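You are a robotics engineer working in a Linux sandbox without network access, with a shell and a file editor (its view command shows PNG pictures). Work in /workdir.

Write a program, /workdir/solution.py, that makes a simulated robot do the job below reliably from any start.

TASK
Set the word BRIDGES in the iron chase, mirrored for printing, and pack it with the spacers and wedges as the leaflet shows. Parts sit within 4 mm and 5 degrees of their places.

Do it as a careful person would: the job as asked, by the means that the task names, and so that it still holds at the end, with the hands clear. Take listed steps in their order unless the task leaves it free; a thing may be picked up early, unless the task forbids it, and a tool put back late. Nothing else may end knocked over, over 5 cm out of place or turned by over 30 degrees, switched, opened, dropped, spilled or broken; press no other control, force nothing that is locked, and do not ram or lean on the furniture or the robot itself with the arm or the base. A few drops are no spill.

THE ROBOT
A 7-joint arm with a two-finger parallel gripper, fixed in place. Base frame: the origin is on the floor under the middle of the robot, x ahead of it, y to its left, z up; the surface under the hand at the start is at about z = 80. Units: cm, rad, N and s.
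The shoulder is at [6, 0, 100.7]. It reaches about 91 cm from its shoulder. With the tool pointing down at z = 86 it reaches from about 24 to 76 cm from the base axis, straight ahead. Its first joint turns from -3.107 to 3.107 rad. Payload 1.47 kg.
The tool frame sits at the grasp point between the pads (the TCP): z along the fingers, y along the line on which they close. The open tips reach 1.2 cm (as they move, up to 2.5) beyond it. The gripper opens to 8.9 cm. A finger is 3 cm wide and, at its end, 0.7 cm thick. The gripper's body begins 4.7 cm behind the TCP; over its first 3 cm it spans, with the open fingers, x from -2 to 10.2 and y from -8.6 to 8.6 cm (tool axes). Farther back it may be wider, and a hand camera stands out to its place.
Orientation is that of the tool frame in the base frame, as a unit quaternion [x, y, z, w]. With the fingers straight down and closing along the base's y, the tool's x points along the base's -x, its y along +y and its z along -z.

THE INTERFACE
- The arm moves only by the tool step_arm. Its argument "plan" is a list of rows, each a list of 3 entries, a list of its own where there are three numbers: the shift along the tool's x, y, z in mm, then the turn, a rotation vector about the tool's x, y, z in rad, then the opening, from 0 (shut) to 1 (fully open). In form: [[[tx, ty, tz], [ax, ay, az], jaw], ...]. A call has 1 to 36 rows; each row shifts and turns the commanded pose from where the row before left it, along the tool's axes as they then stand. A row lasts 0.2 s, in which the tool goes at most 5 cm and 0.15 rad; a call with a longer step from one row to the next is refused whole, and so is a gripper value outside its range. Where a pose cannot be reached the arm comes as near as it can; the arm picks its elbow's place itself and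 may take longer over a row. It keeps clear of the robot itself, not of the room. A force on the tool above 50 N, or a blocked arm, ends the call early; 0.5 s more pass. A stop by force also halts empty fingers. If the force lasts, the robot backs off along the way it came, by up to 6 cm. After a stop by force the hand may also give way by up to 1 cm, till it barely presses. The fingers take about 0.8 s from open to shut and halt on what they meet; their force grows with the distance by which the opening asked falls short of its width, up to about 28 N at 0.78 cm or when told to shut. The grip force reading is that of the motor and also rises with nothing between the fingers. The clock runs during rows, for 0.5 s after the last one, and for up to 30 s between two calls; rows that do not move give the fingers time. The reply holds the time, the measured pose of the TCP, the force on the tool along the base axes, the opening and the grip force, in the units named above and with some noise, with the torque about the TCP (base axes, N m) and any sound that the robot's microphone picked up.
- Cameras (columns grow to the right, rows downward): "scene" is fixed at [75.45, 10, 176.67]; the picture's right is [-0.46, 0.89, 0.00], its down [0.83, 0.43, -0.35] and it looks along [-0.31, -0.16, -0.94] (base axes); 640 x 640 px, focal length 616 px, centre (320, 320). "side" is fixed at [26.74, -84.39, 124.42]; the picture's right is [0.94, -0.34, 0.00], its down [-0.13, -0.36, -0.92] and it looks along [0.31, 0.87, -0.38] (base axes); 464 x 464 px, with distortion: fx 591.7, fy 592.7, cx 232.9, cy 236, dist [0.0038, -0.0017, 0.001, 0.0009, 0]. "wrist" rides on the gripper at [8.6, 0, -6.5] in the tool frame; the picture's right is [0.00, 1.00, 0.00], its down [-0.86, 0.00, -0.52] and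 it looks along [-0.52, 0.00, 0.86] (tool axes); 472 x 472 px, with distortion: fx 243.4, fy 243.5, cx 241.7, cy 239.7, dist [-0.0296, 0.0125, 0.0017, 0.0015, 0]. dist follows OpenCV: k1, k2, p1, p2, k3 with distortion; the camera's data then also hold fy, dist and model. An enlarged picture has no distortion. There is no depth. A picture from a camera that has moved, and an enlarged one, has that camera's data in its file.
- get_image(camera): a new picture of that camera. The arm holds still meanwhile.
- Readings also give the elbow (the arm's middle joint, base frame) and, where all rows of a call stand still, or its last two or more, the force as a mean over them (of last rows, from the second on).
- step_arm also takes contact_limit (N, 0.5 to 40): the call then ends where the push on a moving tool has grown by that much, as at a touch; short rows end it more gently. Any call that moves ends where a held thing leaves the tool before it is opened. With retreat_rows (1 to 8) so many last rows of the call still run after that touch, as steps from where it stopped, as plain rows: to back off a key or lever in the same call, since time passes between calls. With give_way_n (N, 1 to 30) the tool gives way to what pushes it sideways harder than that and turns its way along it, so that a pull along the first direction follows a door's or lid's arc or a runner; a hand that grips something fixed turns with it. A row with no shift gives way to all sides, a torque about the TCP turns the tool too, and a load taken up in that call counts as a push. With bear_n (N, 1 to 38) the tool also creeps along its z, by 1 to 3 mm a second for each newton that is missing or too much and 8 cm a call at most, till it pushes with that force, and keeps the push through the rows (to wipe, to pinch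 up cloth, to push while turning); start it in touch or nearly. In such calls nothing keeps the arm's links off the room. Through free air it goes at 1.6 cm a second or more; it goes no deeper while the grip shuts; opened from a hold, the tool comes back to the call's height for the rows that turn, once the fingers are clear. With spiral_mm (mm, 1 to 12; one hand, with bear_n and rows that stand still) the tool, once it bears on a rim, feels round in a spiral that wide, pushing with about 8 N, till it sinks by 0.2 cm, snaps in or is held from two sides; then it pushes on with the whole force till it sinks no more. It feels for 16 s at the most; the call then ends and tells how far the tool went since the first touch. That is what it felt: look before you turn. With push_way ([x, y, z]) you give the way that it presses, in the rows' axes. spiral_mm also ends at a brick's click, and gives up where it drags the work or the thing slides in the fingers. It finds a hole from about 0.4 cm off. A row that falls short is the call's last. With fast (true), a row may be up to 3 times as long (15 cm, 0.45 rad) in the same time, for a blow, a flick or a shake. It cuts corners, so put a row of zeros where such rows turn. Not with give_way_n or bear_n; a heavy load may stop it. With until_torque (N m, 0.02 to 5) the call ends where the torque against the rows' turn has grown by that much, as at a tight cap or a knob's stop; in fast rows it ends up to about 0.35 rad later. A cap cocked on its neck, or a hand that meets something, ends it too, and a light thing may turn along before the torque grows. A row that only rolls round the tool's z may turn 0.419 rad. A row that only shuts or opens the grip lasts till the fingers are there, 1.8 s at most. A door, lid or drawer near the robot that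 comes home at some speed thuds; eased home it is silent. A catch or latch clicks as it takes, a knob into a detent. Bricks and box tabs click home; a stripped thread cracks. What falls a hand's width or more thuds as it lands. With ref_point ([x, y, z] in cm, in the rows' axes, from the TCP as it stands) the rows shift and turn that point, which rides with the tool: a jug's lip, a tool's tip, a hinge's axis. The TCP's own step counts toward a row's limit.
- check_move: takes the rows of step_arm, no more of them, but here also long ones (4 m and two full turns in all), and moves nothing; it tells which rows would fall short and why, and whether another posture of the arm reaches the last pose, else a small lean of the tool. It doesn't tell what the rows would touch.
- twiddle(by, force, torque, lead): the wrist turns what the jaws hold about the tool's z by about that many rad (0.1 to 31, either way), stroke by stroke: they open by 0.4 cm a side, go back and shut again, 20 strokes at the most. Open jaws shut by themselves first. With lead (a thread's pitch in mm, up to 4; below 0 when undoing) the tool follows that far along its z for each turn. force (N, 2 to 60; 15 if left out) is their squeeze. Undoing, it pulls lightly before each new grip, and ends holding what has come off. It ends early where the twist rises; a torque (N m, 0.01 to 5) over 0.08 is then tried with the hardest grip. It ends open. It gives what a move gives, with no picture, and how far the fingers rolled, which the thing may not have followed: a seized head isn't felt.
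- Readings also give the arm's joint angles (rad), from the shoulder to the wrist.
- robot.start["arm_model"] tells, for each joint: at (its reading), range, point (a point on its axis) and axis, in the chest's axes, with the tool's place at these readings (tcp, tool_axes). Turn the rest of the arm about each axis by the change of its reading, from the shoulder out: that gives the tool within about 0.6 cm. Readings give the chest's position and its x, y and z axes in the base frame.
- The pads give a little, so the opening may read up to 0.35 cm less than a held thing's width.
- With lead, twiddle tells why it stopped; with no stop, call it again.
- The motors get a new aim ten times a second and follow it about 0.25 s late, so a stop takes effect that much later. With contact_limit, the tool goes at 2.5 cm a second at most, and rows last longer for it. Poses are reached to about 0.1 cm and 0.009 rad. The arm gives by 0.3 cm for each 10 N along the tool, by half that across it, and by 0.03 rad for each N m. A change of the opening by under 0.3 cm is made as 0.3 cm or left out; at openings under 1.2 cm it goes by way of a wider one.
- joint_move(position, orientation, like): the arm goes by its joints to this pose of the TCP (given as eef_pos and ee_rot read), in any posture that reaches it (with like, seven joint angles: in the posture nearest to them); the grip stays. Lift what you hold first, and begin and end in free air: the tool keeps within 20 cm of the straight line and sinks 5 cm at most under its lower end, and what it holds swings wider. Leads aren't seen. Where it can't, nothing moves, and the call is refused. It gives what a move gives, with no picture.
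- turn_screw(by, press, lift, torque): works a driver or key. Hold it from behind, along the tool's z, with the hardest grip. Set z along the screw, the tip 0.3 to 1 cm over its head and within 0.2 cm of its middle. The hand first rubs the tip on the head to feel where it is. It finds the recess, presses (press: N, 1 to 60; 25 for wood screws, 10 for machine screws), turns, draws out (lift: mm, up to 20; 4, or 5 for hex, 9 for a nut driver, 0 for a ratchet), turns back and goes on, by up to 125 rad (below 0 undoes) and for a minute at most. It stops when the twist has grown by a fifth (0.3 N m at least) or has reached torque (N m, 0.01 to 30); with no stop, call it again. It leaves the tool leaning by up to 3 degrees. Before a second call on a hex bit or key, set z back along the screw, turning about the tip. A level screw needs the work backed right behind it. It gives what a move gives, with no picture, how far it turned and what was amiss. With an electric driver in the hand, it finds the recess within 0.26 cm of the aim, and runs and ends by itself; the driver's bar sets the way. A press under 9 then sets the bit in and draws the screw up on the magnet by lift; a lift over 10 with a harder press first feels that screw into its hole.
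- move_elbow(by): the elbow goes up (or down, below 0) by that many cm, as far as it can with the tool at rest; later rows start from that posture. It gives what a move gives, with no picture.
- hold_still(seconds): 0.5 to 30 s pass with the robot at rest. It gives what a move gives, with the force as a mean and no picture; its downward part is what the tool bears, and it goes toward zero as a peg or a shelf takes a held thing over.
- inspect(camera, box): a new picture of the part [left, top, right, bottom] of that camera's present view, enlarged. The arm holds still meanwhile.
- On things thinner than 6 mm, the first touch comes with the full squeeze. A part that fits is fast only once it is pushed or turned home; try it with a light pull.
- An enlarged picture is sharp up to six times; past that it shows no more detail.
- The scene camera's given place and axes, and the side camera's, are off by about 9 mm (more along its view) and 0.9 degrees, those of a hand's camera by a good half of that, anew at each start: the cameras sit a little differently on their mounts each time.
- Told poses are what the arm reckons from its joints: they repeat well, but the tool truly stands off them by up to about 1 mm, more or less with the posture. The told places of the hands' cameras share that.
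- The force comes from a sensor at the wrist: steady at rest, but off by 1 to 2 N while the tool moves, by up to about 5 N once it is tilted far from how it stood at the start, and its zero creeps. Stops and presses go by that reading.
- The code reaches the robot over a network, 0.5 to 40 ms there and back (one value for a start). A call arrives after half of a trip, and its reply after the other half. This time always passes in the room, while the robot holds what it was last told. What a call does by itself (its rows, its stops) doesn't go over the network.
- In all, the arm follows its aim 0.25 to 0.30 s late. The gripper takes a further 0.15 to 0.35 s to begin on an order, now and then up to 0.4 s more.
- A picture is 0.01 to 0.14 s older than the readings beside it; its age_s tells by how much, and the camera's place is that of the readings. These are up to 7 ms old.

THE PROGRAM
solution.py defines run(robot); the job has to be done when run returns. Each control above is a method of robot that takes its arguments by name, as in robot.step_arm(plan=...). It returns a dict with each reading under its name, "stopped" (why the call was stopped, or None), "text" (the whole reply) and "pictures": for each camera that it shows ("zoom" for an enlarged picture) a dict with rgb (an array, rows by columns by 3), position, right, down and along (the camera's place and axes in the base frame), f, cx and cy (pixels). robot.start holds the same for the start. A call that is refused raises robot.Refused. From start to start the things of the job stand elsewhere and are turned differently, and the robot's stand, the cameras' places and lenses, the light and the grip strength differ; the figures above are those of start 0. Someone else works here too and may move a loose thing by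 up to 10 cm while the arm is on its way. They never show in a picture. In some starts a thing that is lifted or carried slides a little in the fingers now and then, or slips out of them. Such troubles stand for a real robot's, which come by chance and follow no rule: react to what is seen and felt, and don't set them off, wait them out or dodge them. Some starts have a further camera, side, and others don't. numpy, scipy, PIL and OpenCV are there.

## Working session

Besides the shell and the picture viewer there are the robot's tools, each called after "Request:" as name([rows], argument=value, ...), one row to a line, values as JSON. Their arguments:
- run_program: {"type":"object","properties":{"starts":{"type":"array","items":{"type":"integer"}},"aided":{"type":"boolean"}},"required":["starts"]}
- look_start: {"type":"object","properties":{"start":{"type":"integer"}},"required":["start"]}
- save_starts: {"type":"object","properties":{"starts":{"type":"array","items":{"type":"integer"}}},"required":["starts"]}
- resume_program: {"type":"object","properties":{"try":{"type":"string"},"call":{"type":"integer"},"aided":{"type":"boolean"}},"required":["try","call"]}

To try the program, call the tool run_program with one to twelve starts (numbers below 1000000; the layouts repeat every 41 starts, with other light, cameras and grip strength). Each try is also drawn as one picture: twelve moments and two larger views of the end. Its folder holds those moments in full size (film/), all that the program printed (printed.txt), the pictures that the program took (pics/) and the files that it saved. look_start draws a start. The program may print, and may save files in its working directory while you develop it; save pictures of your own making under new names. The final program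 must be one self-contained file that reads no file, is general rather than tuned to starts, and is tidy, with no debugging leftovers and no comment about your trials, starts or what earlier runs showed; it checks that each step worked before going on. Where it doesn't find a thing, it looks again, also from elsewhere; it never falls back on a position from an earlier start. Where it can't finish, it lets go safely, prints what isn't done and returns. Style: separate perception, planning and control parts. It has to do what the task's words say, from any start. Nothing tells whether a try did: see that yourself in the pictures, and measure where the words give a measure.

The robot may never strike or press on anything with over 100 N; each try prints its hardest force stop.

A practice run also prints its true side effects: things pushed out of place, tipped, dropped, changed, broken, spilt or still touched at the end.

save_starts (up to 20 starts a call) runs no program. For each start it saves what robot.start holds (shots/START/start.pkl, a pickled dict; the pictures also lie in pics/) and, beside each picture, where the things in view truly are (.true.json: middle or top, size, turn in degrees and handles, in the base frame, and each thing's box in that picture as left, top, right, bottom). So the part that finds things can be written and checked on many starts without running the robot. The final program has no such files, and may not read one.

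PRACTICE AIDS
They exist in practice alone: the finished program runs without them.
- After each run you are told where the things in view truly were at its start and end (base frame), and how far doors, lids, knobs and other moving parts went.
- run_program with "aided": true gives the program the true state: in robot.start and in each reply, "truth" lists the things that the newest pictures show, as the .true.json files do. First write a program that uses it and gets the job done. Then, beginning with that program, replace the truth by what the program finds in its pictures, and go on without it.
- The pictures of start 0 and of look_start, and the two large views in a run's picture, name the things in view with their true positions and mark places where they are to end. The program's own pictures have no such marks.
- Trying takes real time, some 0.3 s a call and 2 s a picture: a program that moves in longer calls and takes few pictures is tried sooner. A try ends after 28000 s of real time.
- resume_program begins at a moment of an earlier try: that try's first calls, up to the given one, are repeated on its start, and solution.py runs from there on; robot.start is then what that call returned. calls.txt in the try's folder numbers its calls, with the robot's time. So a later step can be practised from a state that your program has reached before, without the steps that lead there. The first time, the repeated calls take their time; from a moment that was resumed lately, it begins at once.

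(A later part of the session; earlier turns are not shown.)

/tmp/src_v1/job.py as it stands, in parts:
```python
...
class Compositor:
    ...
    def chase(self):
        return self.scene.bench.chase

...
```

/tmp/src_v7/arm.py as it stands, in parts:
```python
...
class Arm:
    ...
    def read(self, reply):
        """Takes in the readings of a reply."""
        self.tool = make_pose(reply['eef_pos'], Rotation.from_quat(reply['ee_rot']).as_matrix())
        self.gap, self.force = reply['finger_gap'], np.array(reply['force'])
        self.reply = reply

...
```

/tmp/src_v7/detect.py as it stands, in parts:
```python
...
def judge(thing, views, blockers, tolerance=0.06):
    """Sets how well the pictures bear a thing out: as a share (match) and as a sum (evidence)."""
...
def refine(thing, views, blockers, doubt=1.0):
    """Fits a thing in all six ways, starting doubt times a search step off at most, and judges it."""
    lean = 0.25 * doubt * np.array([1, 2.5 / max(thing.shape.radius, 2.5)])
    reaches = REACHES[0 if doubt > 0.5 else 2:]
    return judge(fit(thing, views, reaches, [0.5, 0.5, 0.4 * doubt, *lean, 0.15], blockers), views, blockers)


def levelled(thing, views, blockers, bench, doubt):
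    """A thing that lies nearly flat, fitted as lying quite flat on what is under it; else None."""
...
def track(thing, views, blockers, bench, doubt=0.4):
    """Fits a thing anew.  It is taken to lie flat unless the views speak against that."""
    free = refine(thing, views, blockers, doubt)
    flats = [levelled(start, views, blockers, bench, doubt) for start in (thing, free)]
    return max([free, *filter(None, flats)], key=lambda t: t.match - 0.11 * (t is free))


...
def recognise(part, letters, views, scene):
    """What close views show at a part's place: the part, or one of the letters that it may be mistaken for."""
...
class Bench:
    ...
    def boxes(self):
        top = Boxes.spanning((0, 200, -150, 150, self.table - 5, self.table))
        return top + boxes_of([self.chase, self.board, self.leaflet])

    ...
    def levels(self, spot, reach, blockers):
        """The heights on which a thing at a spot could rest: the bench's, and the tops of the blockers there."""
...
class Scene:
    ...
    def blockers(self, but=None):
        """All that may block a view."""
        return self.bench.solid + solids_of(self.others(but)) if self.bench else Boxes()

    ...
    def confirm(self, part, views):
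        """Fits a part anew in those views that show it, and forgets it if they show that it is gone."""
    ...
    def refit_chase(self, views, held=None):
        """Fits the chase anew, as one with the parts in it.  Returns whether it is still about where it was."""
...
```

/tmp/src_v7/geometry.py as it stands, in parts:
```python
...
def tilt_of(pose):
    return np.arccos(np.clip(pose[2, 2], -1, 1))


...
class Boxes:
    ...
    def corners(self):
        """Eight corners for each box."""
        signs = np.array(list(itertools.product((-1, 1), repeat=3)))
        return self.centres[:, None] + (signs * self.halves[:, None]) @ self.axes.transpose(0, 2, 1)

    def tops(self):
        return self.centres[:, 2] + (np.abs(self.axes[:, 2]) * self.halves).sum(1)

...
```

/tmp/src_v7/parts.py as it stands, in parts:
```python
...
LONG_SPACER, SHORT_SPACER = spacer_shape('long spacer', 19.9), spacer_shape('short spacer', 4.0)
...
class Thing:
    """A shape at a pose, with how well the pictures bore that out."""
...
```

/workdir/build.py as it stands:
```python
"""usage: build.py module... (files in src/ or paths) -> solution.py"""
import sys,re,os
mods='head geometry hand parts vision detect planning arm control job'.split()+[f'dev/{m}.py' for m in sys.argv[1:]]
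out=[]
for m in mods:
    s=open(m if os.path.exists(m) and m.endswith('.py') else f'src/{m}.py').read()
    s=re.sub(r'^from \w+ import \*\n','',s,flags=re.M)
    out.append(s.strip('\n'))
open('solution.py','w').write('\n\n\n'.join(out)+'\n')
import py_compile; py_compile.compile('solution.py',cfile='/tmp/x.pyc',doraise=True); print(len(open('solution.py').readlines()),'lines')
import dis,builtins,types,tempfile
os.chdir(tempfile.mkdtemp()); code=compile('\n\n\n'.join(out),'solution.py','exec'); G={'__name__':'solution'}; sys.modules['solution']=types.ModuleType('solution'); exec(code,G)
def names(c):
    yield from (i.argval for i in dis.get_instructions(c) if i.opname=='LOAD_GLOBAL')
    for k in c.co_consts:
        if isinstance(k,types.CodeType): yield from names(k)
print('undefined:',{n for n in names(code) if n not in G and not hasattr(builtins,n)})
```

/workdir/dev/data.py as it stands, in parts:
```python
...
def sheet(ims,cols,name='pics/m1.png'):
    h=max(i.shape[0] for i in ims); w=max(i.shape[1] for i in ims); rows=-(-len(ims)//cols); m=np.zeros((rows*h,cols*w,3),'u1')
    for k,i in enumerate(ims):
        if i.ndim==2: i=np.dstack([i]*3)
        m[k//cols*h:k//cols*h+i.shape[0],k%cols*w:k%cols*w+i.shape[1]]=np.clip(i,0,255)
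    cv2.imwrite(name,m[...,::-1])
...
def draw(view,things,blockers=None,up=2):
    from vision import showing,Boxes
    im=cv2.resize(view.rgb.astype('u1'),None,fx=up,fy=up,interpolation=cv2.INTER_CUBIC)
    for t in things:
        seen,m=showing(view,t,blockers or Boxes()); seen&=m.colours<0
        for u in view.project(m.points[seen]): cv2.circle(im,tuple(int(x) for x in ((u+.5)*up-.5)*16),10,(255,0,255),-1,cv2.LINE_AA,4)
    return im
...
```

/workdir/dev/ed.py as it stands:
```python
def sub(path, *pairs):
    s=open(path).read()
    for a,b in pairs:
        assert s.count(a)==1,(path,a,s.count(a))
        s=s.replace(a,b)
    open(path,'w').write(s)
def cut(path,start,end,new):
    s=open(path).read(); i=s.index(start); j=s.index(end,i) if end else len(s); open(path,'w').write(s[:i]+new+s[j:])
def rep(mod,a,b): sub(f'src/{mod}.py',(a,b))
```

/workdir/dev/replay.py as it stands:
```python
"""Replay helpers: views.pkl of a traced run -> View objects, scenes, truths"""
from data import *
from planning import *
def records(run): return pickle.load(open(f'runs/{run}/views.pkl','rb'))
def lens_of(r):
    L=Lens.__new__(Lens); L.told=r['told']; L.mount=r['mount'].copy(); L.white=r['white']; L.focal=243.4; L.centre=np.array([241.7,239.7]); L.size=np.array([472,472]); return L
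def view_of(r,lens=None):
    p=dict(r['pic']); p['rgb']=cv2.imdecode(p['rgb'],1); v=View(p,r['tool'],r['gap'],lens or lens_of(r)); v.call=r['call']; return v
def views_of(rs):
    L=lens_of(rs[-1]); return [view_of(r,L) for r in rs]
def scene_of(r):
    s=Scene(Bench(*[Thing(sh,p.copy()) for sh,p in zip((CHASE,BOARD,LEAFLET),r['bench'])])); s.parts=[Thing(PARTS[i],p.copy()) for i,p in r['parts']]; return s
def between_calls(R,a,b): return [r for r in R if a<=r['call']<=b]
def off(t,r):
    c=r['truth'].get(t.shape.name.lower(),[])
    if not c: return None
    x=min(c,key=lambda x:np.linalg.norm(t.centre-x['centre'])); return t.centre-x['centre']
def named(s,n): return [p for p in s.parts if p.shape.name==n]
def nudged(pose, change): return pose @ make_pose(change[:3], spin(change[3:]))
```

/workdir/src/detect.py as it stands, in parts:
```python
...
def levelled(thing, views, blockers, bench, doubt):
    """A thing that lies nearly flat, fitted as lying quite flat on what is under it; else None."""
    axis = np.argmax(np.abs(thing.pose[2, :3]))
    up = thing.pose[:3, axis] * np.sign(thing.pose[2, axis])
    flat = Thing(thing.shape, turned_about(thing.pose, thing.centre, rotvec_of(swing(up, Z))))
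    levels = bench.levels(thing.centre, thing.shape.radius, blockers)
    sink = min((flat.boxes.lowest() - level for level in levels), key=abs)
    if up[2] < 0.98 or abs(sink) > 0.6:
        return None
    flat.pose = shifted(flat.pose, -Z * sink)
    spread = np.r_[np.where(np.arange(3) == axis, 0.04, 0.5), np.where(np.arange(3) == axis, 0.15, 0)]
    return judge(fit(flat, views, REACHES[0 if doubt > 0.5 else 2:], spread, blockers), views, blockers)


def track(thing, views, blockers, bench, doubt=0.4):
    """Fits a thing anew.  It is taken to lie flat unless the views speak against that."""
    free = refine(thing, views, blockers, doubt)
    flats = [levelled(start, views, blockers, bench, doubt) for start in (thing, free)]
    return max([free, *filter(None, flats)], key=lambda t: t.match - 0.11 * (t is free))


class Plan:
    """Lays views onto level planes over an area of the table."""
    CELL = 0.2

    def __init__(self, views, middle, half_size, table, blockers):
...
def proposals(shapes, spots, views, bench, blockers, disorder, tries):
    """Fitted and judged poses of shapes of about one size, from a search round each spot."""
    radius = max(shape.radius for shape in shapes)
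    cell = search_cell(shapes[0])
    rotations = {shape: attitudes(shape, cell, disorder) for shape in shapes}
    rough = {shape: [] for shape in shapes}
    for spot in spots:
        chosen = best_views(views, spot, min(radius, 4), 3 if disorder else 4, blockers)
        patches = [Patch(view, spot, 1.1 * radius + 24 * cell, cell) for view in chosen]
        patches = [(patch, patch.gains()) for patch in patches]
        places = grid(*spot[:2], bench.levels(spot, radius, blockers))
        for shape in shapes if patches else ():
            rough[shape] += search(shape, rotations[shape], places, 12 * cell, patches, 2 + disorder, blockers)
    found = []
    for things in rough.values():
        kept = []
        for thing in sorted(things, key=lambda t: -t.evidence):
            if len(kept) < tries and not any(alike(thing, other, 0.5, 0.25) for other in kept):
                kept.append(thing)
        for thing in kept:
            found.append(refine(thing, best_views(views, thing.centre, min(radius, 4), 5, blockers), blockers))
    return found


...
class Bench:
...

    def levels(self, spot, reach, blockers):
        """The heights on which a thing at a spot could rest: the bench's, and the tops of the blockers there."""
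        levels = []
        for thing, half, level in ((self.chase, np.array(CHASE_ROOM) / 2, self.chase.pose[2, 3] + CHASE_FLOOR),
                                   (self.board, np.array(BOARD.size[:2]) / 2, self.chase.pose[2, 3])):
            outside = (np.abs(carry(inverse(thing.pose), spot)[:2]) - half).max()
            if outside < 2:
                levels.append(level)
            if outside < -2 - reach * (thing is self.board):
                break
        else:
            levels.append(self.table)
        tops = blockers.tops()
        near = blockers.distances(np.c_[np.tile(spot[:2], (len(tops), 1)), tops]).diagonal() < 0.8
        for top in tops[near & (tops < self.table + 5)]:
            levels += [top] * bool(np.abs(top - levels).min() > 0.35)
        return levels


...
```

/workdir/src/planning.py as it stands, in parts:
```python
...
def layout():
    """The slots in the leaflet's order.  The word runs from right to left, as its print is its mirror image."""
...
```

```bash
cd /workdir; python3 - <<'E'
import sys; sys.path.insert(0,'dev')
from ed import *
rep('detect','''    if up[2] < 0.98 or abs(sink) > 0.6:
''','''    if up[2] < 0.98 or not -1 < sink < 0.6:
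''')
rep('detect','''    """Fits a thing anew.  It is taken to lie flat unless the views speak against that."""
    free = refine(thing, views, blockers, doubt)
    flats = [levelled(start, views, blockers, bench, doubt) for start in (thing, free)]
    return max([free, *filter(None, flats)], key=lambda t: t.match - 0.11 * (t is free))
''','''    """Fits a thing anew.  It is taken to lie flat unless the views speak against that.

    They have to do so clearly for a pose that is nearly flat, as only a wedge stays in one without a prop.
    """
    free = refine(thing, views, blockers, doubt)
    flats = [levelled(start, views, blockers, bench, doubt) for start in (thing, free)]
    flat = max(filter(None, flats), key=lambda t: t.match, default=free)
    propped = np.abs(free.boxes.corners() - flat.boxes.corners())[..., 2].max() > 0.5
    return free if free.match > flat.match + (0.11 if propped or thing.shape.kind == 'wedge' else 0.25) else flat
''')
E
cat > dev/v4.py <<'E'
from replay import *
R=records('027_start53'); ims=[]
for a,b,ex in ((546,552,0),(555,561,1),(585,591,1),(619,625,0),(628,634,1)):
    rs=between_calls(R,a+1,b); V=views_of(rs); s=scene_of(rs[-1]); p=named(s,'short spacer')[0]; bl=s.blockers(p); print(a,len(V),'before',off(p,rs[-1]),np.degrees(tilt_of(p.pose)).round())
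    if not ex: s.refit_chase(V); s.confirm(p,V); t=p
    else: t=recognise(p,[],V,s)
    print('   ',off(t,rs[-1]),round(t.match,2),np.degrees(tilt_of(t.pose)).round())
    g=track(Thing(SHORT_SPACER,s.bench.chase.pose@layout()[8].place),V,bl,s.bench); print('    from slot',off(g,rs[-1]),round(g.match,2),np.degrees(tilt_of(g.pose)).round())
    if a<560: ims+=[draw(v,[t],bl,1.5) for v in V[:2]]
sheet(ims,2)
E
python3 dev/v4.py
```

```text
546 2 before [ 0.05 -0.07 -0.07] 0.0
    [ 0.08  0.09 -0.43] 0.88 0.0
    from slot [ 0.09  0.02 -0.06] 0.65 0.0
555 2 before [ 0.08  0.09 -0.43] 0.0
    [-0.01  0.12 -0.61] 0.68 9.0
    from slot [-0.03 -0.09 -0.01] 0.85 0.0
585 2 before [-0.01  0.12 -0.61] 9.0
    [ 0.04  0.06 -0.42] 0.52 0.0
    from slot [-0.03 -0.13 -0.  ] 0.79 0.0
619 2 before [-0.01 -0.16 -0.12] 4.0
    [ 0.18  0.04 -0.41] 0.78 0.0
    from slot [ 0.   -0.04 -0.06] 0.67 0.0
628 2 before [ 0.18  0.04 -0.41] 0.0
    [-0.04 -0.1  -0.01] 0.89 0.0
    from slot [-0.04 -0.1  -0.01] 0.89 0.0
```

View /workdir/pics/m1.png

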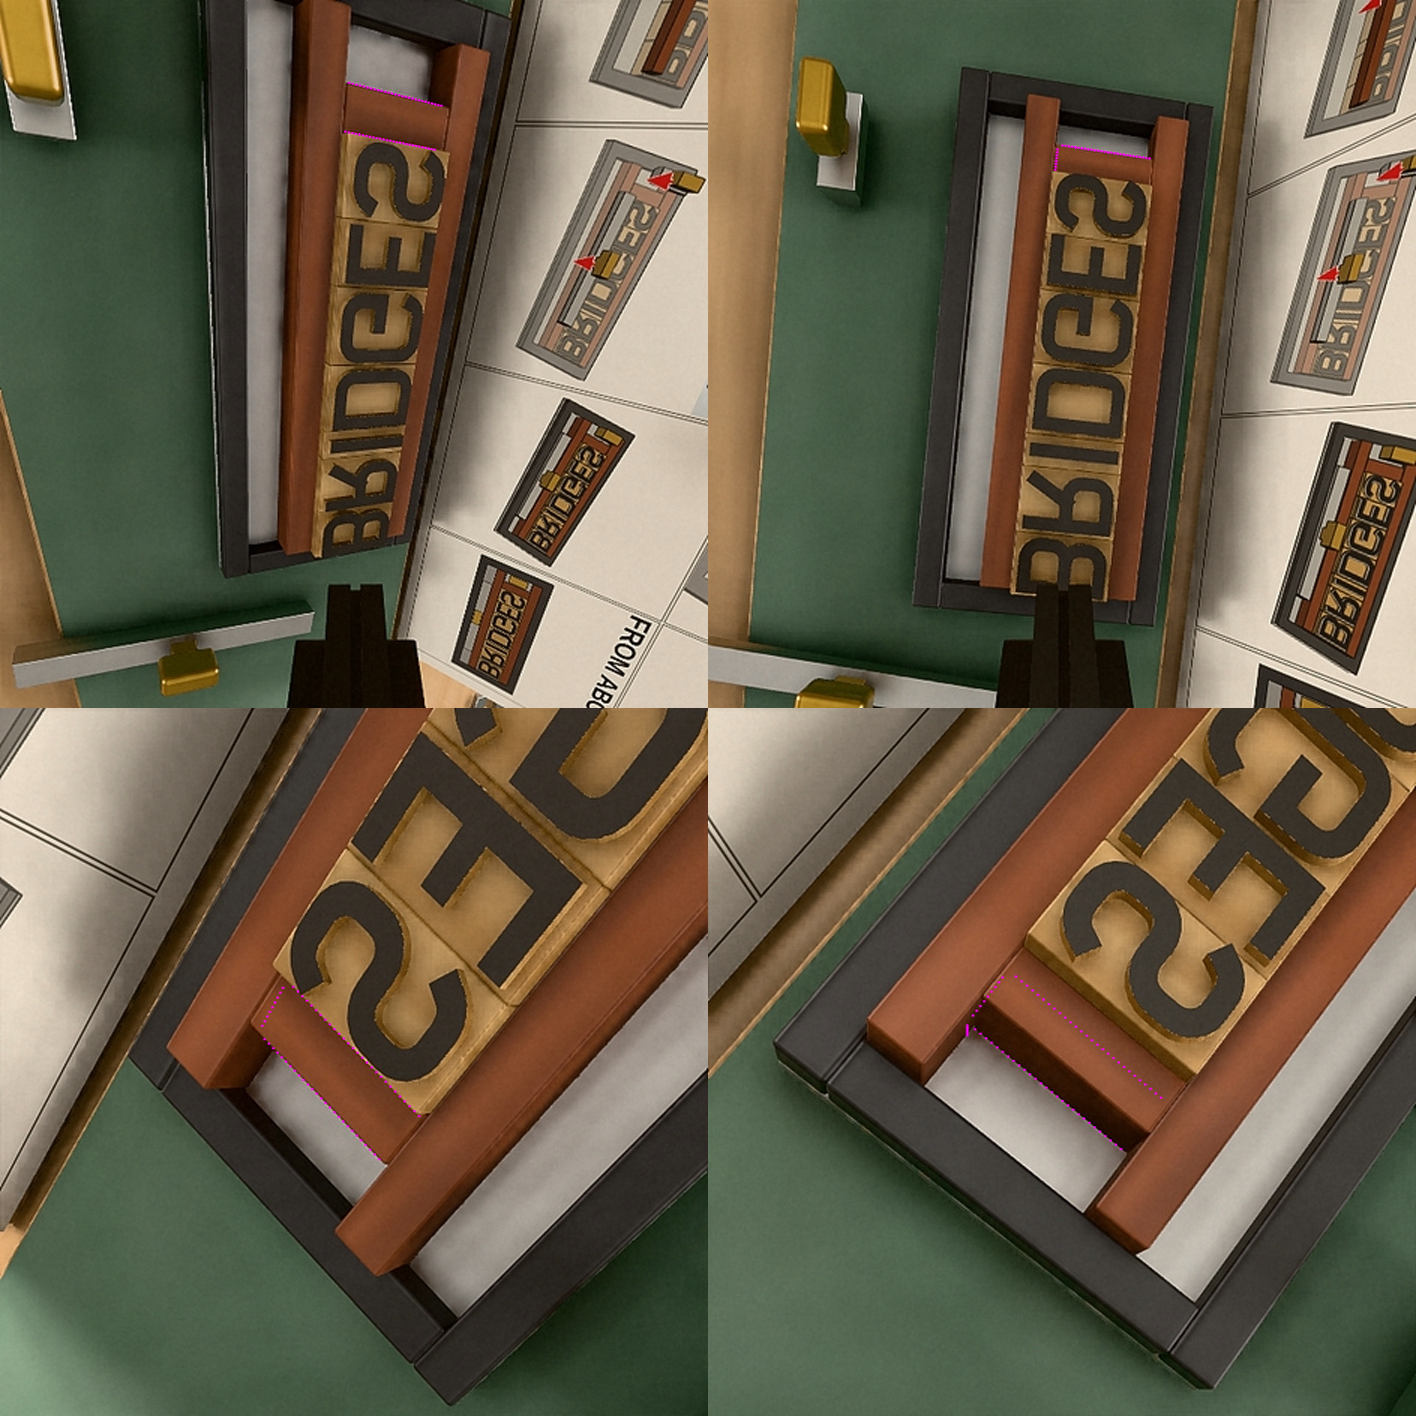

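```bash
cd /workdir; python3 - <<'E'
import sys; sys.path.insert(0,'dev')
from ed import *
rep('detect','''    def levels(self, spot, reach, blockers):
        """The heights on which a thing at a spot could rest: the bench's, and the tops of the blockers there."""
''','''    def levels(self, spot, slack, reach, blockers):
        """The heights on which a thing within slack of a spot could rest: the bench's, and the blockers' tops there."""
''')
rep('detect','''            if outside < 2:
                levels.append(level)
            if outside < -2 - reach * (thing is self.board):
''','''            if outside < slack:
                levels.append(level)
            if outside < -slack - reach * (thing is self.board):
''')
rep('detect','''        for top in tops[near & (tops < self.table + 5)]:
''','''        for top in tops[near & (tops > min(levels)) & (tops < self.table + 5)]:
''')
rep('detect','bench.levels(thing.centre, thing.shape.radius, blockers)','bench.levels(thing.centre, 0.3, thing.shape.radius, blockers)')
rep('detect','bench.levels(spot, radius, blockers)','bench.levels(spot, 2, radius, blockers)')
E
grep -n "levels(" src/*.py; python3 dev/v4.py
```

```text
src/detect.py:174:    levels = bench.levels(thing.centre, 0.3, thing.shape.radius, blockers)
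src/detect.py:285:        places = grid(*spot[:2], bench.levels(spot, 2, radius, blockers))
src/detect.py:524:    def levels(self, spot, slack, reach, blockers):
546 2 before [ 0.05 -0.07 -0.07] 0.0
    [ 0.09  0.02 -0.05] 0.65 0.0
    from slot [ 0.09  0.02 -0.06] 0.65 0.0
555 2 before [ 0.08  0.09 -0.43] 0.0
    [-0.02 -0.09 -0.01] 0.86 0.0
    from slot [-0.03 -0.09 -0.01] 0.85 0.0
585 2 before [-0.01  0.12 -0.61] 9.0
    [-0.03 -0.13 -0.  ] 0.79 0.0
    from slot [-0.03 -0.13 -0.  ] 0.79 0.0
619 2 before [-0.01 -0.16 -0.12] 4.0
    [ 0.01 -0.03 -0.06] 0.68 0.0
    from slot [ 0.   -0.04 -0.06] 0.67 0.0
628 2 before [ 0.18  0.04 -0.41] 0.0
    [-0.04 -0.1  -0.01] 0.89 0.0
    from slot [-0.04 -0.1  -0.01] 0.89 0.0
```

```bash
cd /workdir; python3 - <<'E'
import sys; sys.path.insert(0,'dev')
from ed import *
rep('detect','''    propped = np.abs(free.boxes.corners() - flat.boxes.corners())[..., 2].max() > 0.5
''','''    propped = (free.boxes.corners() - flat.boxes.corners())[..., 2].max() > 0.5
''')
rep('detect','''    They have to do so clearly for a pose that is nearly flat, as only a wedge stays in one without a prop.
''','''    They have to do so clearly if no corner stands high enough to be propped up, since only a wedge sticks fast.
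''')
E
cat > dev/v5.py <<'E'
from replay import *
import re,sys
for run in sys.argv[1:]:
    R=records(run); L=open(f'runs/{run}/trace.txt').read().splitlines(); start=None; n=0; worst=0
    for l in L:
        w=l.split()
        if len(w)<3 or not w[0].isdigit(): continue
        if w[2]=='examine': start=int(w[0]); name=' '.join(w[3:])
        if w[-1]=='views' and 'true-off' in l:
            rs=between_calls(R,start+1,int(w[0]))
            if not rs: continue
            V=views_of(rs); s=scene_of(rs[-1]); c=np.array(re.findall(r'\[(.*?)\]',l)[0].split(),float); old=np.array(re.findall(r'\[(.*?)\]',l)[1].split(),float)
            p=min(named(s,name),key=lambda p:np.linalg.norm(p.centre-c)); t=recognise(p,[],V,s); o=off(t,rs[-1]); n+=1
            tt=int(l.split('tilt')[-1].split()[0]); ot=int(l.split('tilt')[1].split()[0]); nt=np.degrees(tilt_of(t.pose))
            if np.linalg.norm(o)>.27 or np.linalg.norm(old)>.27 or abs(nt-ot)>2.5: print(' ',run,w[0],name,'old',old,ot,'new',o,round(nt),'true tilt',tt,f'm{t.match:.2f}')
    print(run,n,flush=True)
E
(python3 dev/v5.py 022_start22 022_start24 023_start21 023_start22 023_start24 023_start54 023_start62 027_start53 > /tmp/a.txt &  python3 dev/v5.py 024_start48 024_start61 024_start63 024_start64 024_start66 019_start12 019_start16 019_start7 018_start14 018_start10 > /tmp/b.txt; wait) 2>&1 | tail -5; cat /tmp/a.txt /tmp/b.txt
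```

```text
  022_start22 140 long spacer old [-0.05 -0.11  0.08] 0 new [-0.06 -0.38  0.12] 0 true tilt 0 m0.61
022_start22 19
022_start24 18
  023_start21 514 long spacer old [ 0.03 -1.11  0.06] 0 new [ 0.03 -0.02  0.06] 0 true tilt 0 m0.84
  023_start21 552 long spacer old [-0.   -1.11  0.05] 2 new [0.01 0.01 0.04] 2 true tilt 3 m0.80
  023_start21 575 long spacer old [ 0.05  1.15 -0.  ] 0 new [ 0.06 -0.06  0.01] 0 true tilt 0 m0.85
  023_start21 625 long spacer old [ 0.52 -0.85  0.06] 0 new [0.03 0.01 0.05] 0 true tilt 0 m0.91
  023_start21 663 long spacer old [-0.02 -0.98  0.05] 3 new [0.   0.01 0.03] 2 true tilt 3 m0.86
  023_start21 686 long spacer old [0.08 0.8  0.01] 0 new [ 0.08 -0.05  0.01] 0 true tilt 0 m0.84
  023_start21 736 long spacer old [ 0.5  -0.77  0.06] 0 new [0.04 0.02 0.05] 0 true tilt 0 m0.92
023_start21 23
023_start22 16
023_start24 19
023_start54 13
023_start62 12
  027_start53 561 short spacer old [-0.01  0.12 -0.61] 9 new [-0.02 -0.09 -0.01] 0 true tilt 0 m0.86
  027_start53 591 short spacer old [ 0.08  0.08 -0.62] 8 new [-0.03 -0.13 -0.  ] 0 true tilt 0 m0.79
027_start53 23
024_start48 19
024_start61 23
024_start63 15
024_start64 20
024_start66 21
019_start12 18
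019_start16 21
019_start7 18
018_start14 15
  018_start10 198 long spacer old [ 0.09 -0.07 -0.14] 3 new [ 0.12 -0.07 -0.26] 3 true tilt 3 m0.88
018_start10 20
```

```bash
cd /workdir; python3 build.py trace; awk 'length>120' src/*.py; cp -r src /tmp/src_v8
```

```text
2542 lines
undefined: set()
```

Request:
run_program(starts=[103,104,96,90,95,101], aided=true)

```text
start 103: the program ran to its end; ended at 857 s after 581 calls; force stops 0; side effects: none; picture: runs/028_start103/film.png
truly, at the start (base frame, cm): long spacer middle [60.6, -27.8, 82.3], turned -90.0 degrees; letter b block middle [45.4, 17.7, 82.7], turned 113.0 degrees; letter r block middle [56.9, 23.0, 82.7], turned 180.0 degrees; letter i block middle [53.4, 12.2, 82.7], turned -27.0 degrees; letter d block middle [48.9, 31.7, 82.0], turned 170.0 degrees; letter g block middle [50.9, 21.3, 82.7], turned 159.0 degrees; letter e block middle [66.2, 23.3, 81.2], turned 172.0 degrees; letter s block middle [48.8, -18.3, 82.7], turned -23.0 degrees; short spacer middle [48.2, -34.6, 82.3], turned 83.0 degrees; long spacer middle [55.9, -27.8, 82.3], turned -90.0 degrees; short wedge middle [48.1, 5.7, 83.4], turned 81.0 degrees; long wedge middle [47.5, -9.1, 83.4], turned -90.0 degrees; loan card middle [58.0, 35.0, 80.1], turned -180.0 degrees; typesetting board middle [54.1, -4.1, 80.7], turned -90.0 degrees; iron chase middle [57.3, -4.1, 82.1], turned -90.0 degrees; rubber stamp middle [72.0, 36.0, 83.9], turned 90.0 degrees
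truly, at the end (base frame, cm): long spacer middle [60.8, -4.1, 82.7], turned -90.0 degrees; letter b block middle [58.1, -12.8, 83.1], turned -90.0 degrees; letter r block middle [58.1, -10.1, 83.1], turned -90.0 degrees; letter i block middle [58.1, -8.1, 83.1], turned -90.0 degrees; letter d block middle [58.1, -6.1, 83.1], turned -90.0 degrees; letter g block middle [58.1, -3.2, 83.1], turned -90.0 degrees; letter e block middle [58.1, -0.7, 83.1], turned -90.0 degrees; letter s block middle [58.1, 1.6, 83.1], turned 90.0 degrees; short spacer middle [58.1, 3.5, 82.7], turned 0.0 degrees; long spacer middle [55.4, -4.1, 82.7], turned -89.0 degrees; short wedge middle [58.0, 5.1, 83.8], turned 0.0 degrees; long wedge middle [53.9, -4.1, 83.8], turned -90.0 degrees; typesetting board middle [54.1, -4.1, 80.7], turned -90.0 degrees; iron chase middle [57.3, -4.1, 82.1], turned -90.0 degrees; printing forme leaflet middle [74.4, -5.5, 93.3], turned -90.0 degrees
truly, parts that move: label printer print key slides from 0 (shut) to 3 (open) mm: -0 at the start, -0 to -0 on the way, -0 at the end; booklet stapler lever turns from 0 (shut) to 48 (open) degrees: -0 at the start, -0 to -0 on the way, -0 at the end
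BRIDGES is set and packed.
calls 581 t 857.3 cpu 157 MB 275

start 104: the program ran to its end; ended at 868 s after 593 calls; force stops 0; side effects: none; picture: runs/028_start104/film.png
truly, at the start (base frame, cm): long spacer middle [65.6, -17.8, 82.3], turned -90.0 degrees; letter b block middle [50.4, 29.4, 82.7], turned -117.0 degrees; letter r block middle [73.9, 31.0, 81.2], turned -127.0 degrees; letter i block middle [59.0, 23.9, 82.7], turned -162.0 degrees; letter d block middle [50.1, 37.5, 82.7], turned 33.0 degrees; letter g block middle [54.6, 22.9, 82.7], turned -87.0 degrees; letter e block middle [66.3, 30.1, 82.7], turned -82.0 degrees; letter s block middle [54.9, -18.0, 82.7], turned -142.0 degrees; short spacer middle [53.8, -23.7, 82.3], turned -16.0 degrees; long spacer middle [60.9, -17.8, 82.3], turned -90.0 degrees; short wedge middle [52.5, 13.4, 83.4], turned -90.0 degrees; long wedge middle [52.5, 0.9, 83.4], turned -90.0 degrees; typesetting board middle [59.1, 5.9, 80.7], turned -90.0 degrees; iron chase middle [62.3, 5.9, 82.1], turned -90.0 degrees; loan card middle [63.0, 45.0, 80.1], turned -180.0 degrees
truly, at the end (base frame, cm): long spacer middle [65.8, 6.0, 82.7], turned -90.0 degrees; letter b block middle [63.1, -2.8, 83.1], turned -90.0 degrees; letter r block middle [63.1, -0.1, 83.1], turned -90.0 degrees; letter i block middle [63.1, 1.9, 83.1], turned -90.0 degrees; letter d block middle [63.1, 3.9, 83.1], turned -90.0 degrees; letter g block middle [63.1, 6.8, 83.1], turned -90.0 degrees; letter e block middle [63.1, 9.3, 83.1], turned -90.0 degrees; letter s block middle [63.1, 11.6, 83.1], turned -90.0 degrees; short spacer middle [63.1, 13.5, 82.7], turned 0.0 degrees; long spacer middle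 [60.4, 6.0, 82.7], turned -89.0 degrees; short wedge middle [63.0, 15.2, 83.8], turned 0.0 degrees; long wedge middle [59.0, 6.0, 83.8], turned -90.0 degrees; typesetting board middle [59.1, 5.9, 80.7], turned -90.0 degrees; iron chase middle [62.3, 5.9, 82.1], turned -90.0 degrees; printing forme leaflet middle [79.4, 4.5, 93.3], turned -90.0 degrees
truly, parts that move: label printer print key slides from 0 (shut) to 3 (open) mm: -0 at the start, -0 to -0 on the way, -0 at the end; booklet stapler lever turns from 0 (shut) to 48 (open) degrees: -0 at the start, -0 to -0 on the way, -0 at the end
BRIDGES is set and packed.
calls 593 t 867.6 cpu 157 MB 275

start 96: the program ran to its end; ended at 856 s after 582 calls; force stops 0; side effects: none; picture: runs/028_start96/film.png
truly, at the start (base frame, cm): long spacer middle [60.6, -27.8, 82.3], turned -90.0 degrees; letter b block middle [49.6, 19.4, 82.7], turned -86.0 degrees; letter r block middle [68.1, 23.3, 81.2], turned 30.0 degrees; letter i block middle [55.7, 16.0, 82.7], turned -65.0 degrees; letter d block middle [50.3, 32.4, 81.8], turned -135.0 degrees; letter g block middle [45.7, 14.0, 82.7], turned -85.0 degrees; letter e block middle [62.6, 29.5, 82.7], turned -54.0 degrees; letter s block middle [45.5, -33.2, 82.7], turned 152.0 degrees; short spacer middle [47.1, -24.1, 82.3], turned -22.0 degrees; long spacer middle [55.2, -39.8, 82.1], turned -94.0 degrees; short wedge middle [47.5, 3.4, 83.4], turned -90.0 degrees; long wedge middle [47.5, -9.1, 83.4], turned -90.0 degrees; typesetting board middle [54.1, -4.1, 80.7], turned -90.0 degrees; iron chase middle [57.3, -4.1, 82.1], turned -90.0 degrees; printing forme leaflet middle [74.4, -5.5, 93.3], turned -90.0 degrees
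truly, at the end (base frame, cm): long spacer middle [60.8, -4.0, 82.7], turned -90.0 degrees; letter b block middle [58.1, -12.8, 83.1], turned -90.0 degrees; letter r block middle [58.1, -10.1, 83.1], turned -90.0 degrees; letter i block middle [58.1, -8.1, 83.1], turned -90.0 degrees; letter d block middle [58.1, -6.1, 83.1], turned -90.0 degrees; letter g block middle [58.1, -3.2, 83.1], turned -90.0 degrees; letter e block middle [58.1, -0.7, 83.1], turned -90.0 degrees; letter s block middle [58.1, 1.6, 83.1], turned 90.0 degrees; short spacer middle [58.1, 3.6, 82.7], turned 0.0 degrees; long spacer middle [55.4, -4.0, 82.7], turned -89.0 degrees; short wedge middle [57.9, 5.1, 83.8], turned -180.0 degrees; long wedge middle [54.0, -4.1, 83.8], turned -90.0 degrees; typesetting board middle [54.1, -4.1, 80.7], turned -90.0 degrees; iron chase middle [57.3, -4.1, 82.1], turned -90.0 degrees; printing forme leaflet middle [74.4, -5.5, 93.3], turned -90.0 degrees
truly, parts that move: label printer print key slides from 0 (shut) to 3 (open) mm: -0 at the start, -0 to -0 on the way, -0 at the end; booklet stapler lever turns from 0 (shut) to 48 (open) degrees: -0 at the start, -0 to -0 on the way, -0 at the end
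BRIDGES is set and packed.
calls 582 t 855.6 cpu 157 MB 275

start 90: the program ran to its end; ended at 967 s after 656 calls; force stops 0; side effects: none; picture: runs/028_start90/film.png
truly, at the start (base frame, cm): long spacer middle [70.6, -32.8, 82.3], turned -90.0 degrees; letter b block middle [55.8, 13.1, 82.7], turned -27.0 degrees; letter r block middle [78.4, 18.0, 81.2], turned -91.0 degrees; letter i block middle [62.9, 8.8, 82.7], turned -112.0 degrees; letter d block middle [59.6, 28.1, 81.2], turned 90.0 degrees; letter g block middle [60.9, 20.9, 82.7], turned 63.0 degrees; letter e block middle [69.5, 13.2, 82.7], turned -118.0 degrees; letter s block middle [58.3, -46.1, 81.2], turned -102.0 degrees; short spacer middle [57.6, -35.8, 82.3], turned -24.0 degrees; long spacer middle [65.9, -32.8, 82.3], turned -90.0 degrees; short wedge middle [57.5, -1.6, 83.4], turned -90.0 degrees; long wedge middle [57.5, -14.1, 83.4], turned -90.0 degrees; typesetting board middle [64.1, -9.1, 80.7], turned -90.0 degrees; iron chase middle [67.3, -9.1, 82.1], turned -90.0 degrees
truly, at the end (base frame, cm): long spacer middle [65.4, -9.2, 82.7], turned -89.0 degrees; letter b block middle [68.1, -17.8, 83.1], turned -90.0 degrees; letter r block middle [68.1, -15.2, 83.1], turned -90.0 degrees; letter i block middle [68.1, -13.2, 83.1], turned -90.0 degrees; letter d block middle [68.1, -11.1, 83.1], turned -90.0 degrees; letter g block middle [68.1, -8.2, 83.1], turned -90.0 degrees; letter e block middle [68.1, -5.6, 83.1], turned -90.0 degrees; letter s block middle [68.1, -3.3, 83.1], turned 90.0 degrees; short spacer middle [68.1, -1.5, 82.7], turned 0.0 degrees; long spacer middle [70.8, -9.1, 82.7], turned -90.0 degrees; short wedge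 middle [68.1, 0.1, 83.8], turned -180.0 degrees; long wedge middle [64.0, -9.1, 83.8], turned -90.0 degrees; typesetting board middle [64.1, -9.1, 80.7], turned -90.0 degrees; iron chase middle [67.3, -9.1, 82.1], turned -90.0 degrees
truly, parts that move: label printer z key slides from 0 (shut) to 3 (open) mm: -0 at the start, -0 to -0 on the way, -0 at the end; label printer print key slides from 0 (shut) to 3 (open) mm: -0 at the start, -0 to -0 on the way, -0 at the end; label printer delete key slides from 0 (shut) to 3 (open) mm: -0 at the start, -0 to -0 on the way, -0 at the end
BRIDGES is set and packed.
calls 655 t 966.7 cpu 162 MB 276

start 95: the program ran to its end; ended at 924 s after 629 calls; force stops 0; side effects: none; picture: runs/028_start95/film.png
truly, at the start (base frame, cm): long spacer middle [60.6, -27.8, 82.3], turned -90.0 degrees; letter b block middle [46.0, 23.7, 82.7], turned 73.0 degrees; letter r block middle [58.2, 21.0, 82.7], turned 78.0 degrees; letter i block middle [58.6, 12.9, 82.7], turned -88.0 degrees; letter d block middle [41.3, 29.5, 81.4], turned 27.0 degrees; letter g block middle [49.6, 12.9, 82.7], turned -87.0 degrees; letter e block middle [68.4, 21.9, 81.2], turned -93.0 degrees; letter s block middle [46.5, -35.2, 82.7], turned -33.0 degrees; short spacer middle [48.9, -20.7, 82.3], turned -15.0 degrees; long spacer middle [55.9, -27.8, 82.3], turned -90.0 degrees; short wedge middle [47.6, 7.3, 83.4], turned -65.0 degrees; long wedge middle [47.5, -9.1, 83.4], turned -90.0 degrees; typesetting board middle [54.1, -4.1, 80.7], turned -90.0 degrees; iron chase middle [57.3, -4.1, 82.1], turned -90.0 degrees; printing forme leaflet middle [74.4, -5.5, 93.3], turned -90.0 degrees
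truly, at the end (base frame, cm): long spacer middle [60.8, -4.1, 82.7], turned -90.0 degrees; letter b block middle [58.1, -12.8, 83.1], turned -90.0 degrees; letter r block middle [58.1, -10.1, 83.1], turned -90.0 degrees; letter i block middle [58.1, -8.1, 83.1], turned -90.0 degrees; letter d block middle [58.1, -6.1, 83.1], turned -90.0 degrees; letter g block middle [58.1, -3.2, 83.1], turned -90.0 degrees; letter e block middle [58.1, -0.7, 83.1], turned -90.0 degrees; letter s block middle [58.1, 1.6, 83.1], turned -90.0 degrees; short spacer middle [58.1, 3.6, 82.7], turned 0.0 degrees; long spacer middle [55.4, -4.1, 82.7], turned -89.0 degrees; short wedge middle [58.0, 5.1, 83.8], turned 0.0 degrees; long wedge middle [53.9, -4.1, 83.8], turned -90.0 degrees; typesetting board middle [54.1, -4.1, 80.7], turned -90.0 degrees; iron chase middle [57.3, -4.1, 82.1], turned -90.0 degrees; printing forme leaflet middle [74.4, -5.5, 93.3], turned -90.0 degrees
truly, parts that move: label printer print key slides from 0 (shut) to 3 (open) mm: -0 at the start, -0 to -0 on the way, -0 at the end; booklet stapler lever turns from 0 (shut) to 48 (open) degrees: -0 at the start, -0 to -0 on the way, -0 at the end
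Looking again: the letter E slipped out.
BRIDGES is set and packed.
calls 629 t 923.8 cpu 164 MB 276

start 101: the program ran to its end; ended at 959 s after 646 calls; force stops 0; side effects: none; picture: runs/028_start101/film.png
truly, at the start (base frame, cm): long spacer middle [60.6, -37.8, 82.3], turned -90.0 degrees; letter b block middle [47.3, 14.2, 82.7], turned 64.0 degrees; letter r block middle [68.8, 11.0, 81.2], turned 4.0 degrees; letter i block middle [54.0, 5.1, 82.7], turned 14.0 degrees; letter d block middle [50.5, 23.1, 81.5], turned 1.0 degrees; letter g block middle [49.6, 2.9, 82.7], turned -87.0 degrees; letter e block middle [60.4, 16.5, 82.7], turned -4.0 degrees; letter s block middle [48.2, -40.9, 82.7], turned -173.0 degrees; short spacer middle [49.6, -28.9, 82.3], turned 32.0 degrees; long spacer middle [46.1, -45.7, 82.3], turned 5.0 degrees; short wedge middle [47.5, -6.6, 83.4], turned -90.0 degrees; long wedge middle [47.5, -19.1, 83.4], turned -90.0 degrees; typesetting board middle [54.1, -14.1, 80.7], turned -90.0 degrees; iron chase middle [57.3, -14.1, 82.1], turned -90.0 degrees
truly, at the end (base frame, cm): long spacer middle [60.8, -14.1, 82.7], turned -90.0 degrees; letter b block middle [58.1, -22.8, 83.1], turned -90.0 degrees; letter r block middle [58.1, -20.1, 83.1], turned -90.0 degrees; letter i block middle [58.1, -18.1, 83.1], turned 90.0 degrees; letter d block middle [58.1, -16.1, 83.1], turned -90.0 degrees; letter g block middle [58.1, -13.2, 83.1], turned -90.0 degrees; letter e block middle [58.1, -10.7, 83.1], turned -90.0 degrees; letter s block middle [58.1, -8.4, 83.1], turned -90.0 degrees; short spacer middle [58.1, -6.5, 82.7], turned 0.0 degrees; long spacer middle [55.4, -14.1,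 82.7], turned 91.0 degrees; short wedge middle [58.0, -4.9, 83.8], turned -180.0 degrees; long wedge middle [53.9, -14.1, 83.8], turned -90.0 degrees; typesetting board middle [54.1, -14.1, 80.7], turned -90.0 degrees; iron chase middle [57.3, -14.1, 82.1], turned -90.0 degrees; printing forme leaflet middle [74.4, -15.5, 93.3], turned -90.0 degrees; loan card middle [58.0, 25.0, 80.1], turned -180.0 degrees
truly, parts that move: label printer print key slides from 0 (shut) to 3 (open) mm: -0 at the start, -0 to -0 on the way, -0 at the end
Looking again: the letter R is no longer there.
BRIDGES is set and packed.
calls 646 t 958.6 cpu 183 MB 275
```

```bash
cd /workdir; cat > dev/nots.py <<'E'
import sys,re
for f in sys.argv[1:]:
    n=0; out=[]; ex=[]
    for l in open(f+'/trace.txt'):
        if 'FORME' in l:
            n+=1
            for p in l.split('FORME')[1].split('|'):
                if 'NOT' in p: out.append(l.split()[0]+':'+p.strip().replace(' NOT','').replace('  ',' '))
        if l.rstrip().endswith('views') and 'true-off' in l:
            o=list(map(float,re.findall(r'\[(.*?)\]',l)[1].split()))
            if max(map(abs,o))>.2: ex.append(f"{l.split()[0]} {' '.join(l.split()[2:4])} {o}")
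    print(f.split('/')[1],n,len(out),' ; '.join(out)[:500],'| EX',ex)
E
python3 dev/nots.py runs/028*; grep -B6 -A3 "SETBACK" runs/028_start101/trace.txt | cut -c1-170; grep "letter R" runs/028_start101/trace.txt | head -12 | cut -c1-170
```

```text
028_start101 12 0  | EX []
028_start103 12 0  | EX []
028_start104 13 1 423:S 0.06,-0.47 | EX []
028_start90 12 0  | EX []
028_start95 12 0  | EX []
028_start96 12 0  | EX []
 198   284    > 18r lim 2 at [47.52, 10.91, 85.15] F [0.4, 0.0, 0.5] gap 2.68 stopped in row 11: the force on the tool changed by as much as was asked; the commanded pose
 204   294 joint_move [ 0.  -0.4 -0.   1.9  0.   1.7  0. ]
 204   294 advance letter R letter R
 204   294  examine letter R
 210   300   letter R [47.17 10.91 82.66] yaw -90 tilt 0 m0.81/28 true-off [-0.03  0.01 -0.04] yaw -90.0 tilt 0 2 views
 210   300  pick letter R
 214   308   SETBACK the letter R is no longer there
 214   308 recover
 215   310  survey
 242   329   long wedge [ 47.51 -19.08  83.34] yaw 90 tilt 1 m0.68/14 true-off [ 0.01  0.02 -0.06] yaw -90.0 tilt 0
 101   104  letter R [68.85 10.98 81.01] yaw 3 tilt 1 m0.68/19 true-off [ 0.05 -0.02 -0.19] yaw 4.0 tilt 0
 179   250 advance letter R letter R
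 179   250  examine letter R
 185   258   letter R [68.81 11.   81.17] yaw 4 tilt 0 m0.79/25 true-off [ 0.01 -0.   -0.03] yaw 4.0 tilt 0 2 views
 185   258  pick letter R
 185   258  set_aside letter R letter R
 185   258   pick letter R
 185   258   pick letter R
 194   274    held [ 0.   -0.    0.01] [0.  0.1 0. ] letter R [68.75 11.06 84.14] yaw 4 tilt 0 m0.72/17 true-off [-0.05 -0.04 -0.06] yaw 4.0 tilt 0
 204   294 advance letter R letter R
 204   294  examine letter R
 210   300   letter R [47.17 10.91 82.66] yaw -90 tilt 0 m0.81/28 true-off [-0.03  0.01 -0.04] yaw -90.0 tilt 0 2 views
```

```bash
cd /workdir; grep "letter R" runs/028_start101/trace.txt | sed -n 12,20p | cut -c1-170; cat > dev/v6.py <<'E'
from replay import *
R=records('028_start101'); rs=between_calls(R,205,214); V=views_of(rs); s=scene_of(rs[-1]); p=named(s,'letter R')[0]; bl=s.blockers(p)
print(len(V),rs[-1]['truth']['letter r'][0]['centre'],p.centre)
t=track(p,V,bl,s.bench); print(t.match,off(t,rs[-1]),judge(Thing(t.shape,t.pose),V[-1:],bl,.1).match)
sheet([draw(v,[t],bl,1) for v in V],3)
E
python3 dev/v6.py
```

```text
 210   300   letter R [47.17 10.91 82.66] yaw -90 tilt 0 m0.81/28 true-off [-0.03  0.01 -0.04] yaw -90.0 tilt 0 2 views
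 210   300  pick letter R
 214   308   SETBACK the letter R is no longer there
 242   329   letter R [53.67 12.68 82.58] yaw -92 tilt 1 m0.75/21 true-off [ 0.07 -0.02 -0.12] yaw -92.0 tilt 0
 242   329 advance letter R letter R
 242   329  examine letter R
 248   339   letter R [53.65 12.68 82.65] yaw -92 tilt 0 m0.83/28 true-off [ 0.05 -0.02 -0.05] yaw -92.0 tilt 0 2 views
 248   339  pick letter R
 256   351  set_in letter R
3 [53.6, 12.7, 82.7] [47.17 10.91 82.66]
0.3957353752395647 [-6.42 -1.79 -0.05] 0.0025018335571668914
```

View /workdir/pics/m1.png

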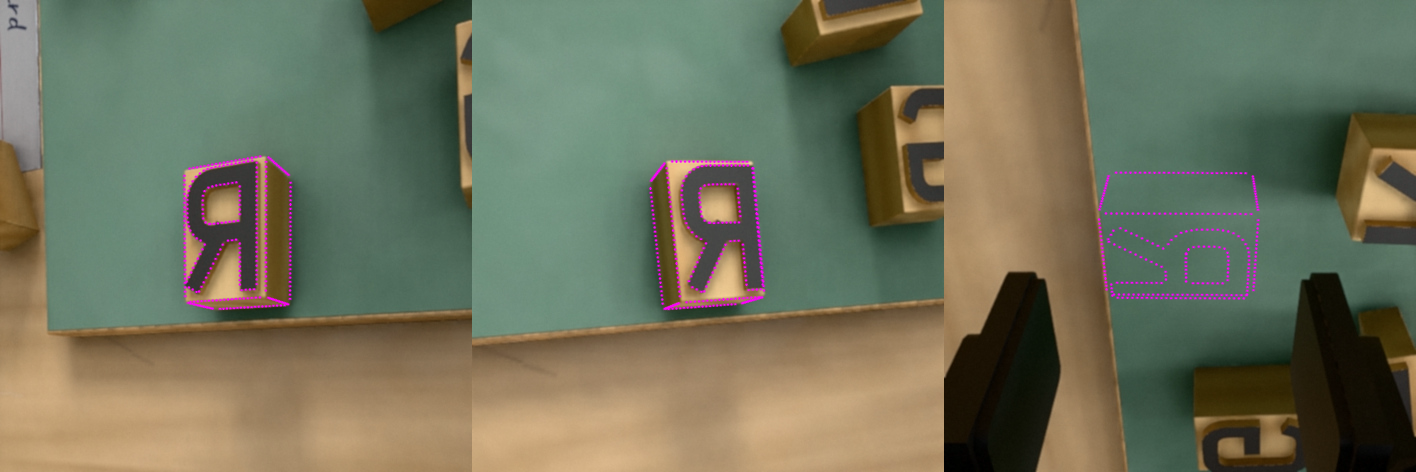

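```bash
cd /workdir; python3 build.py chaos trace
```

```text
2563 lines
undefined: set()
```

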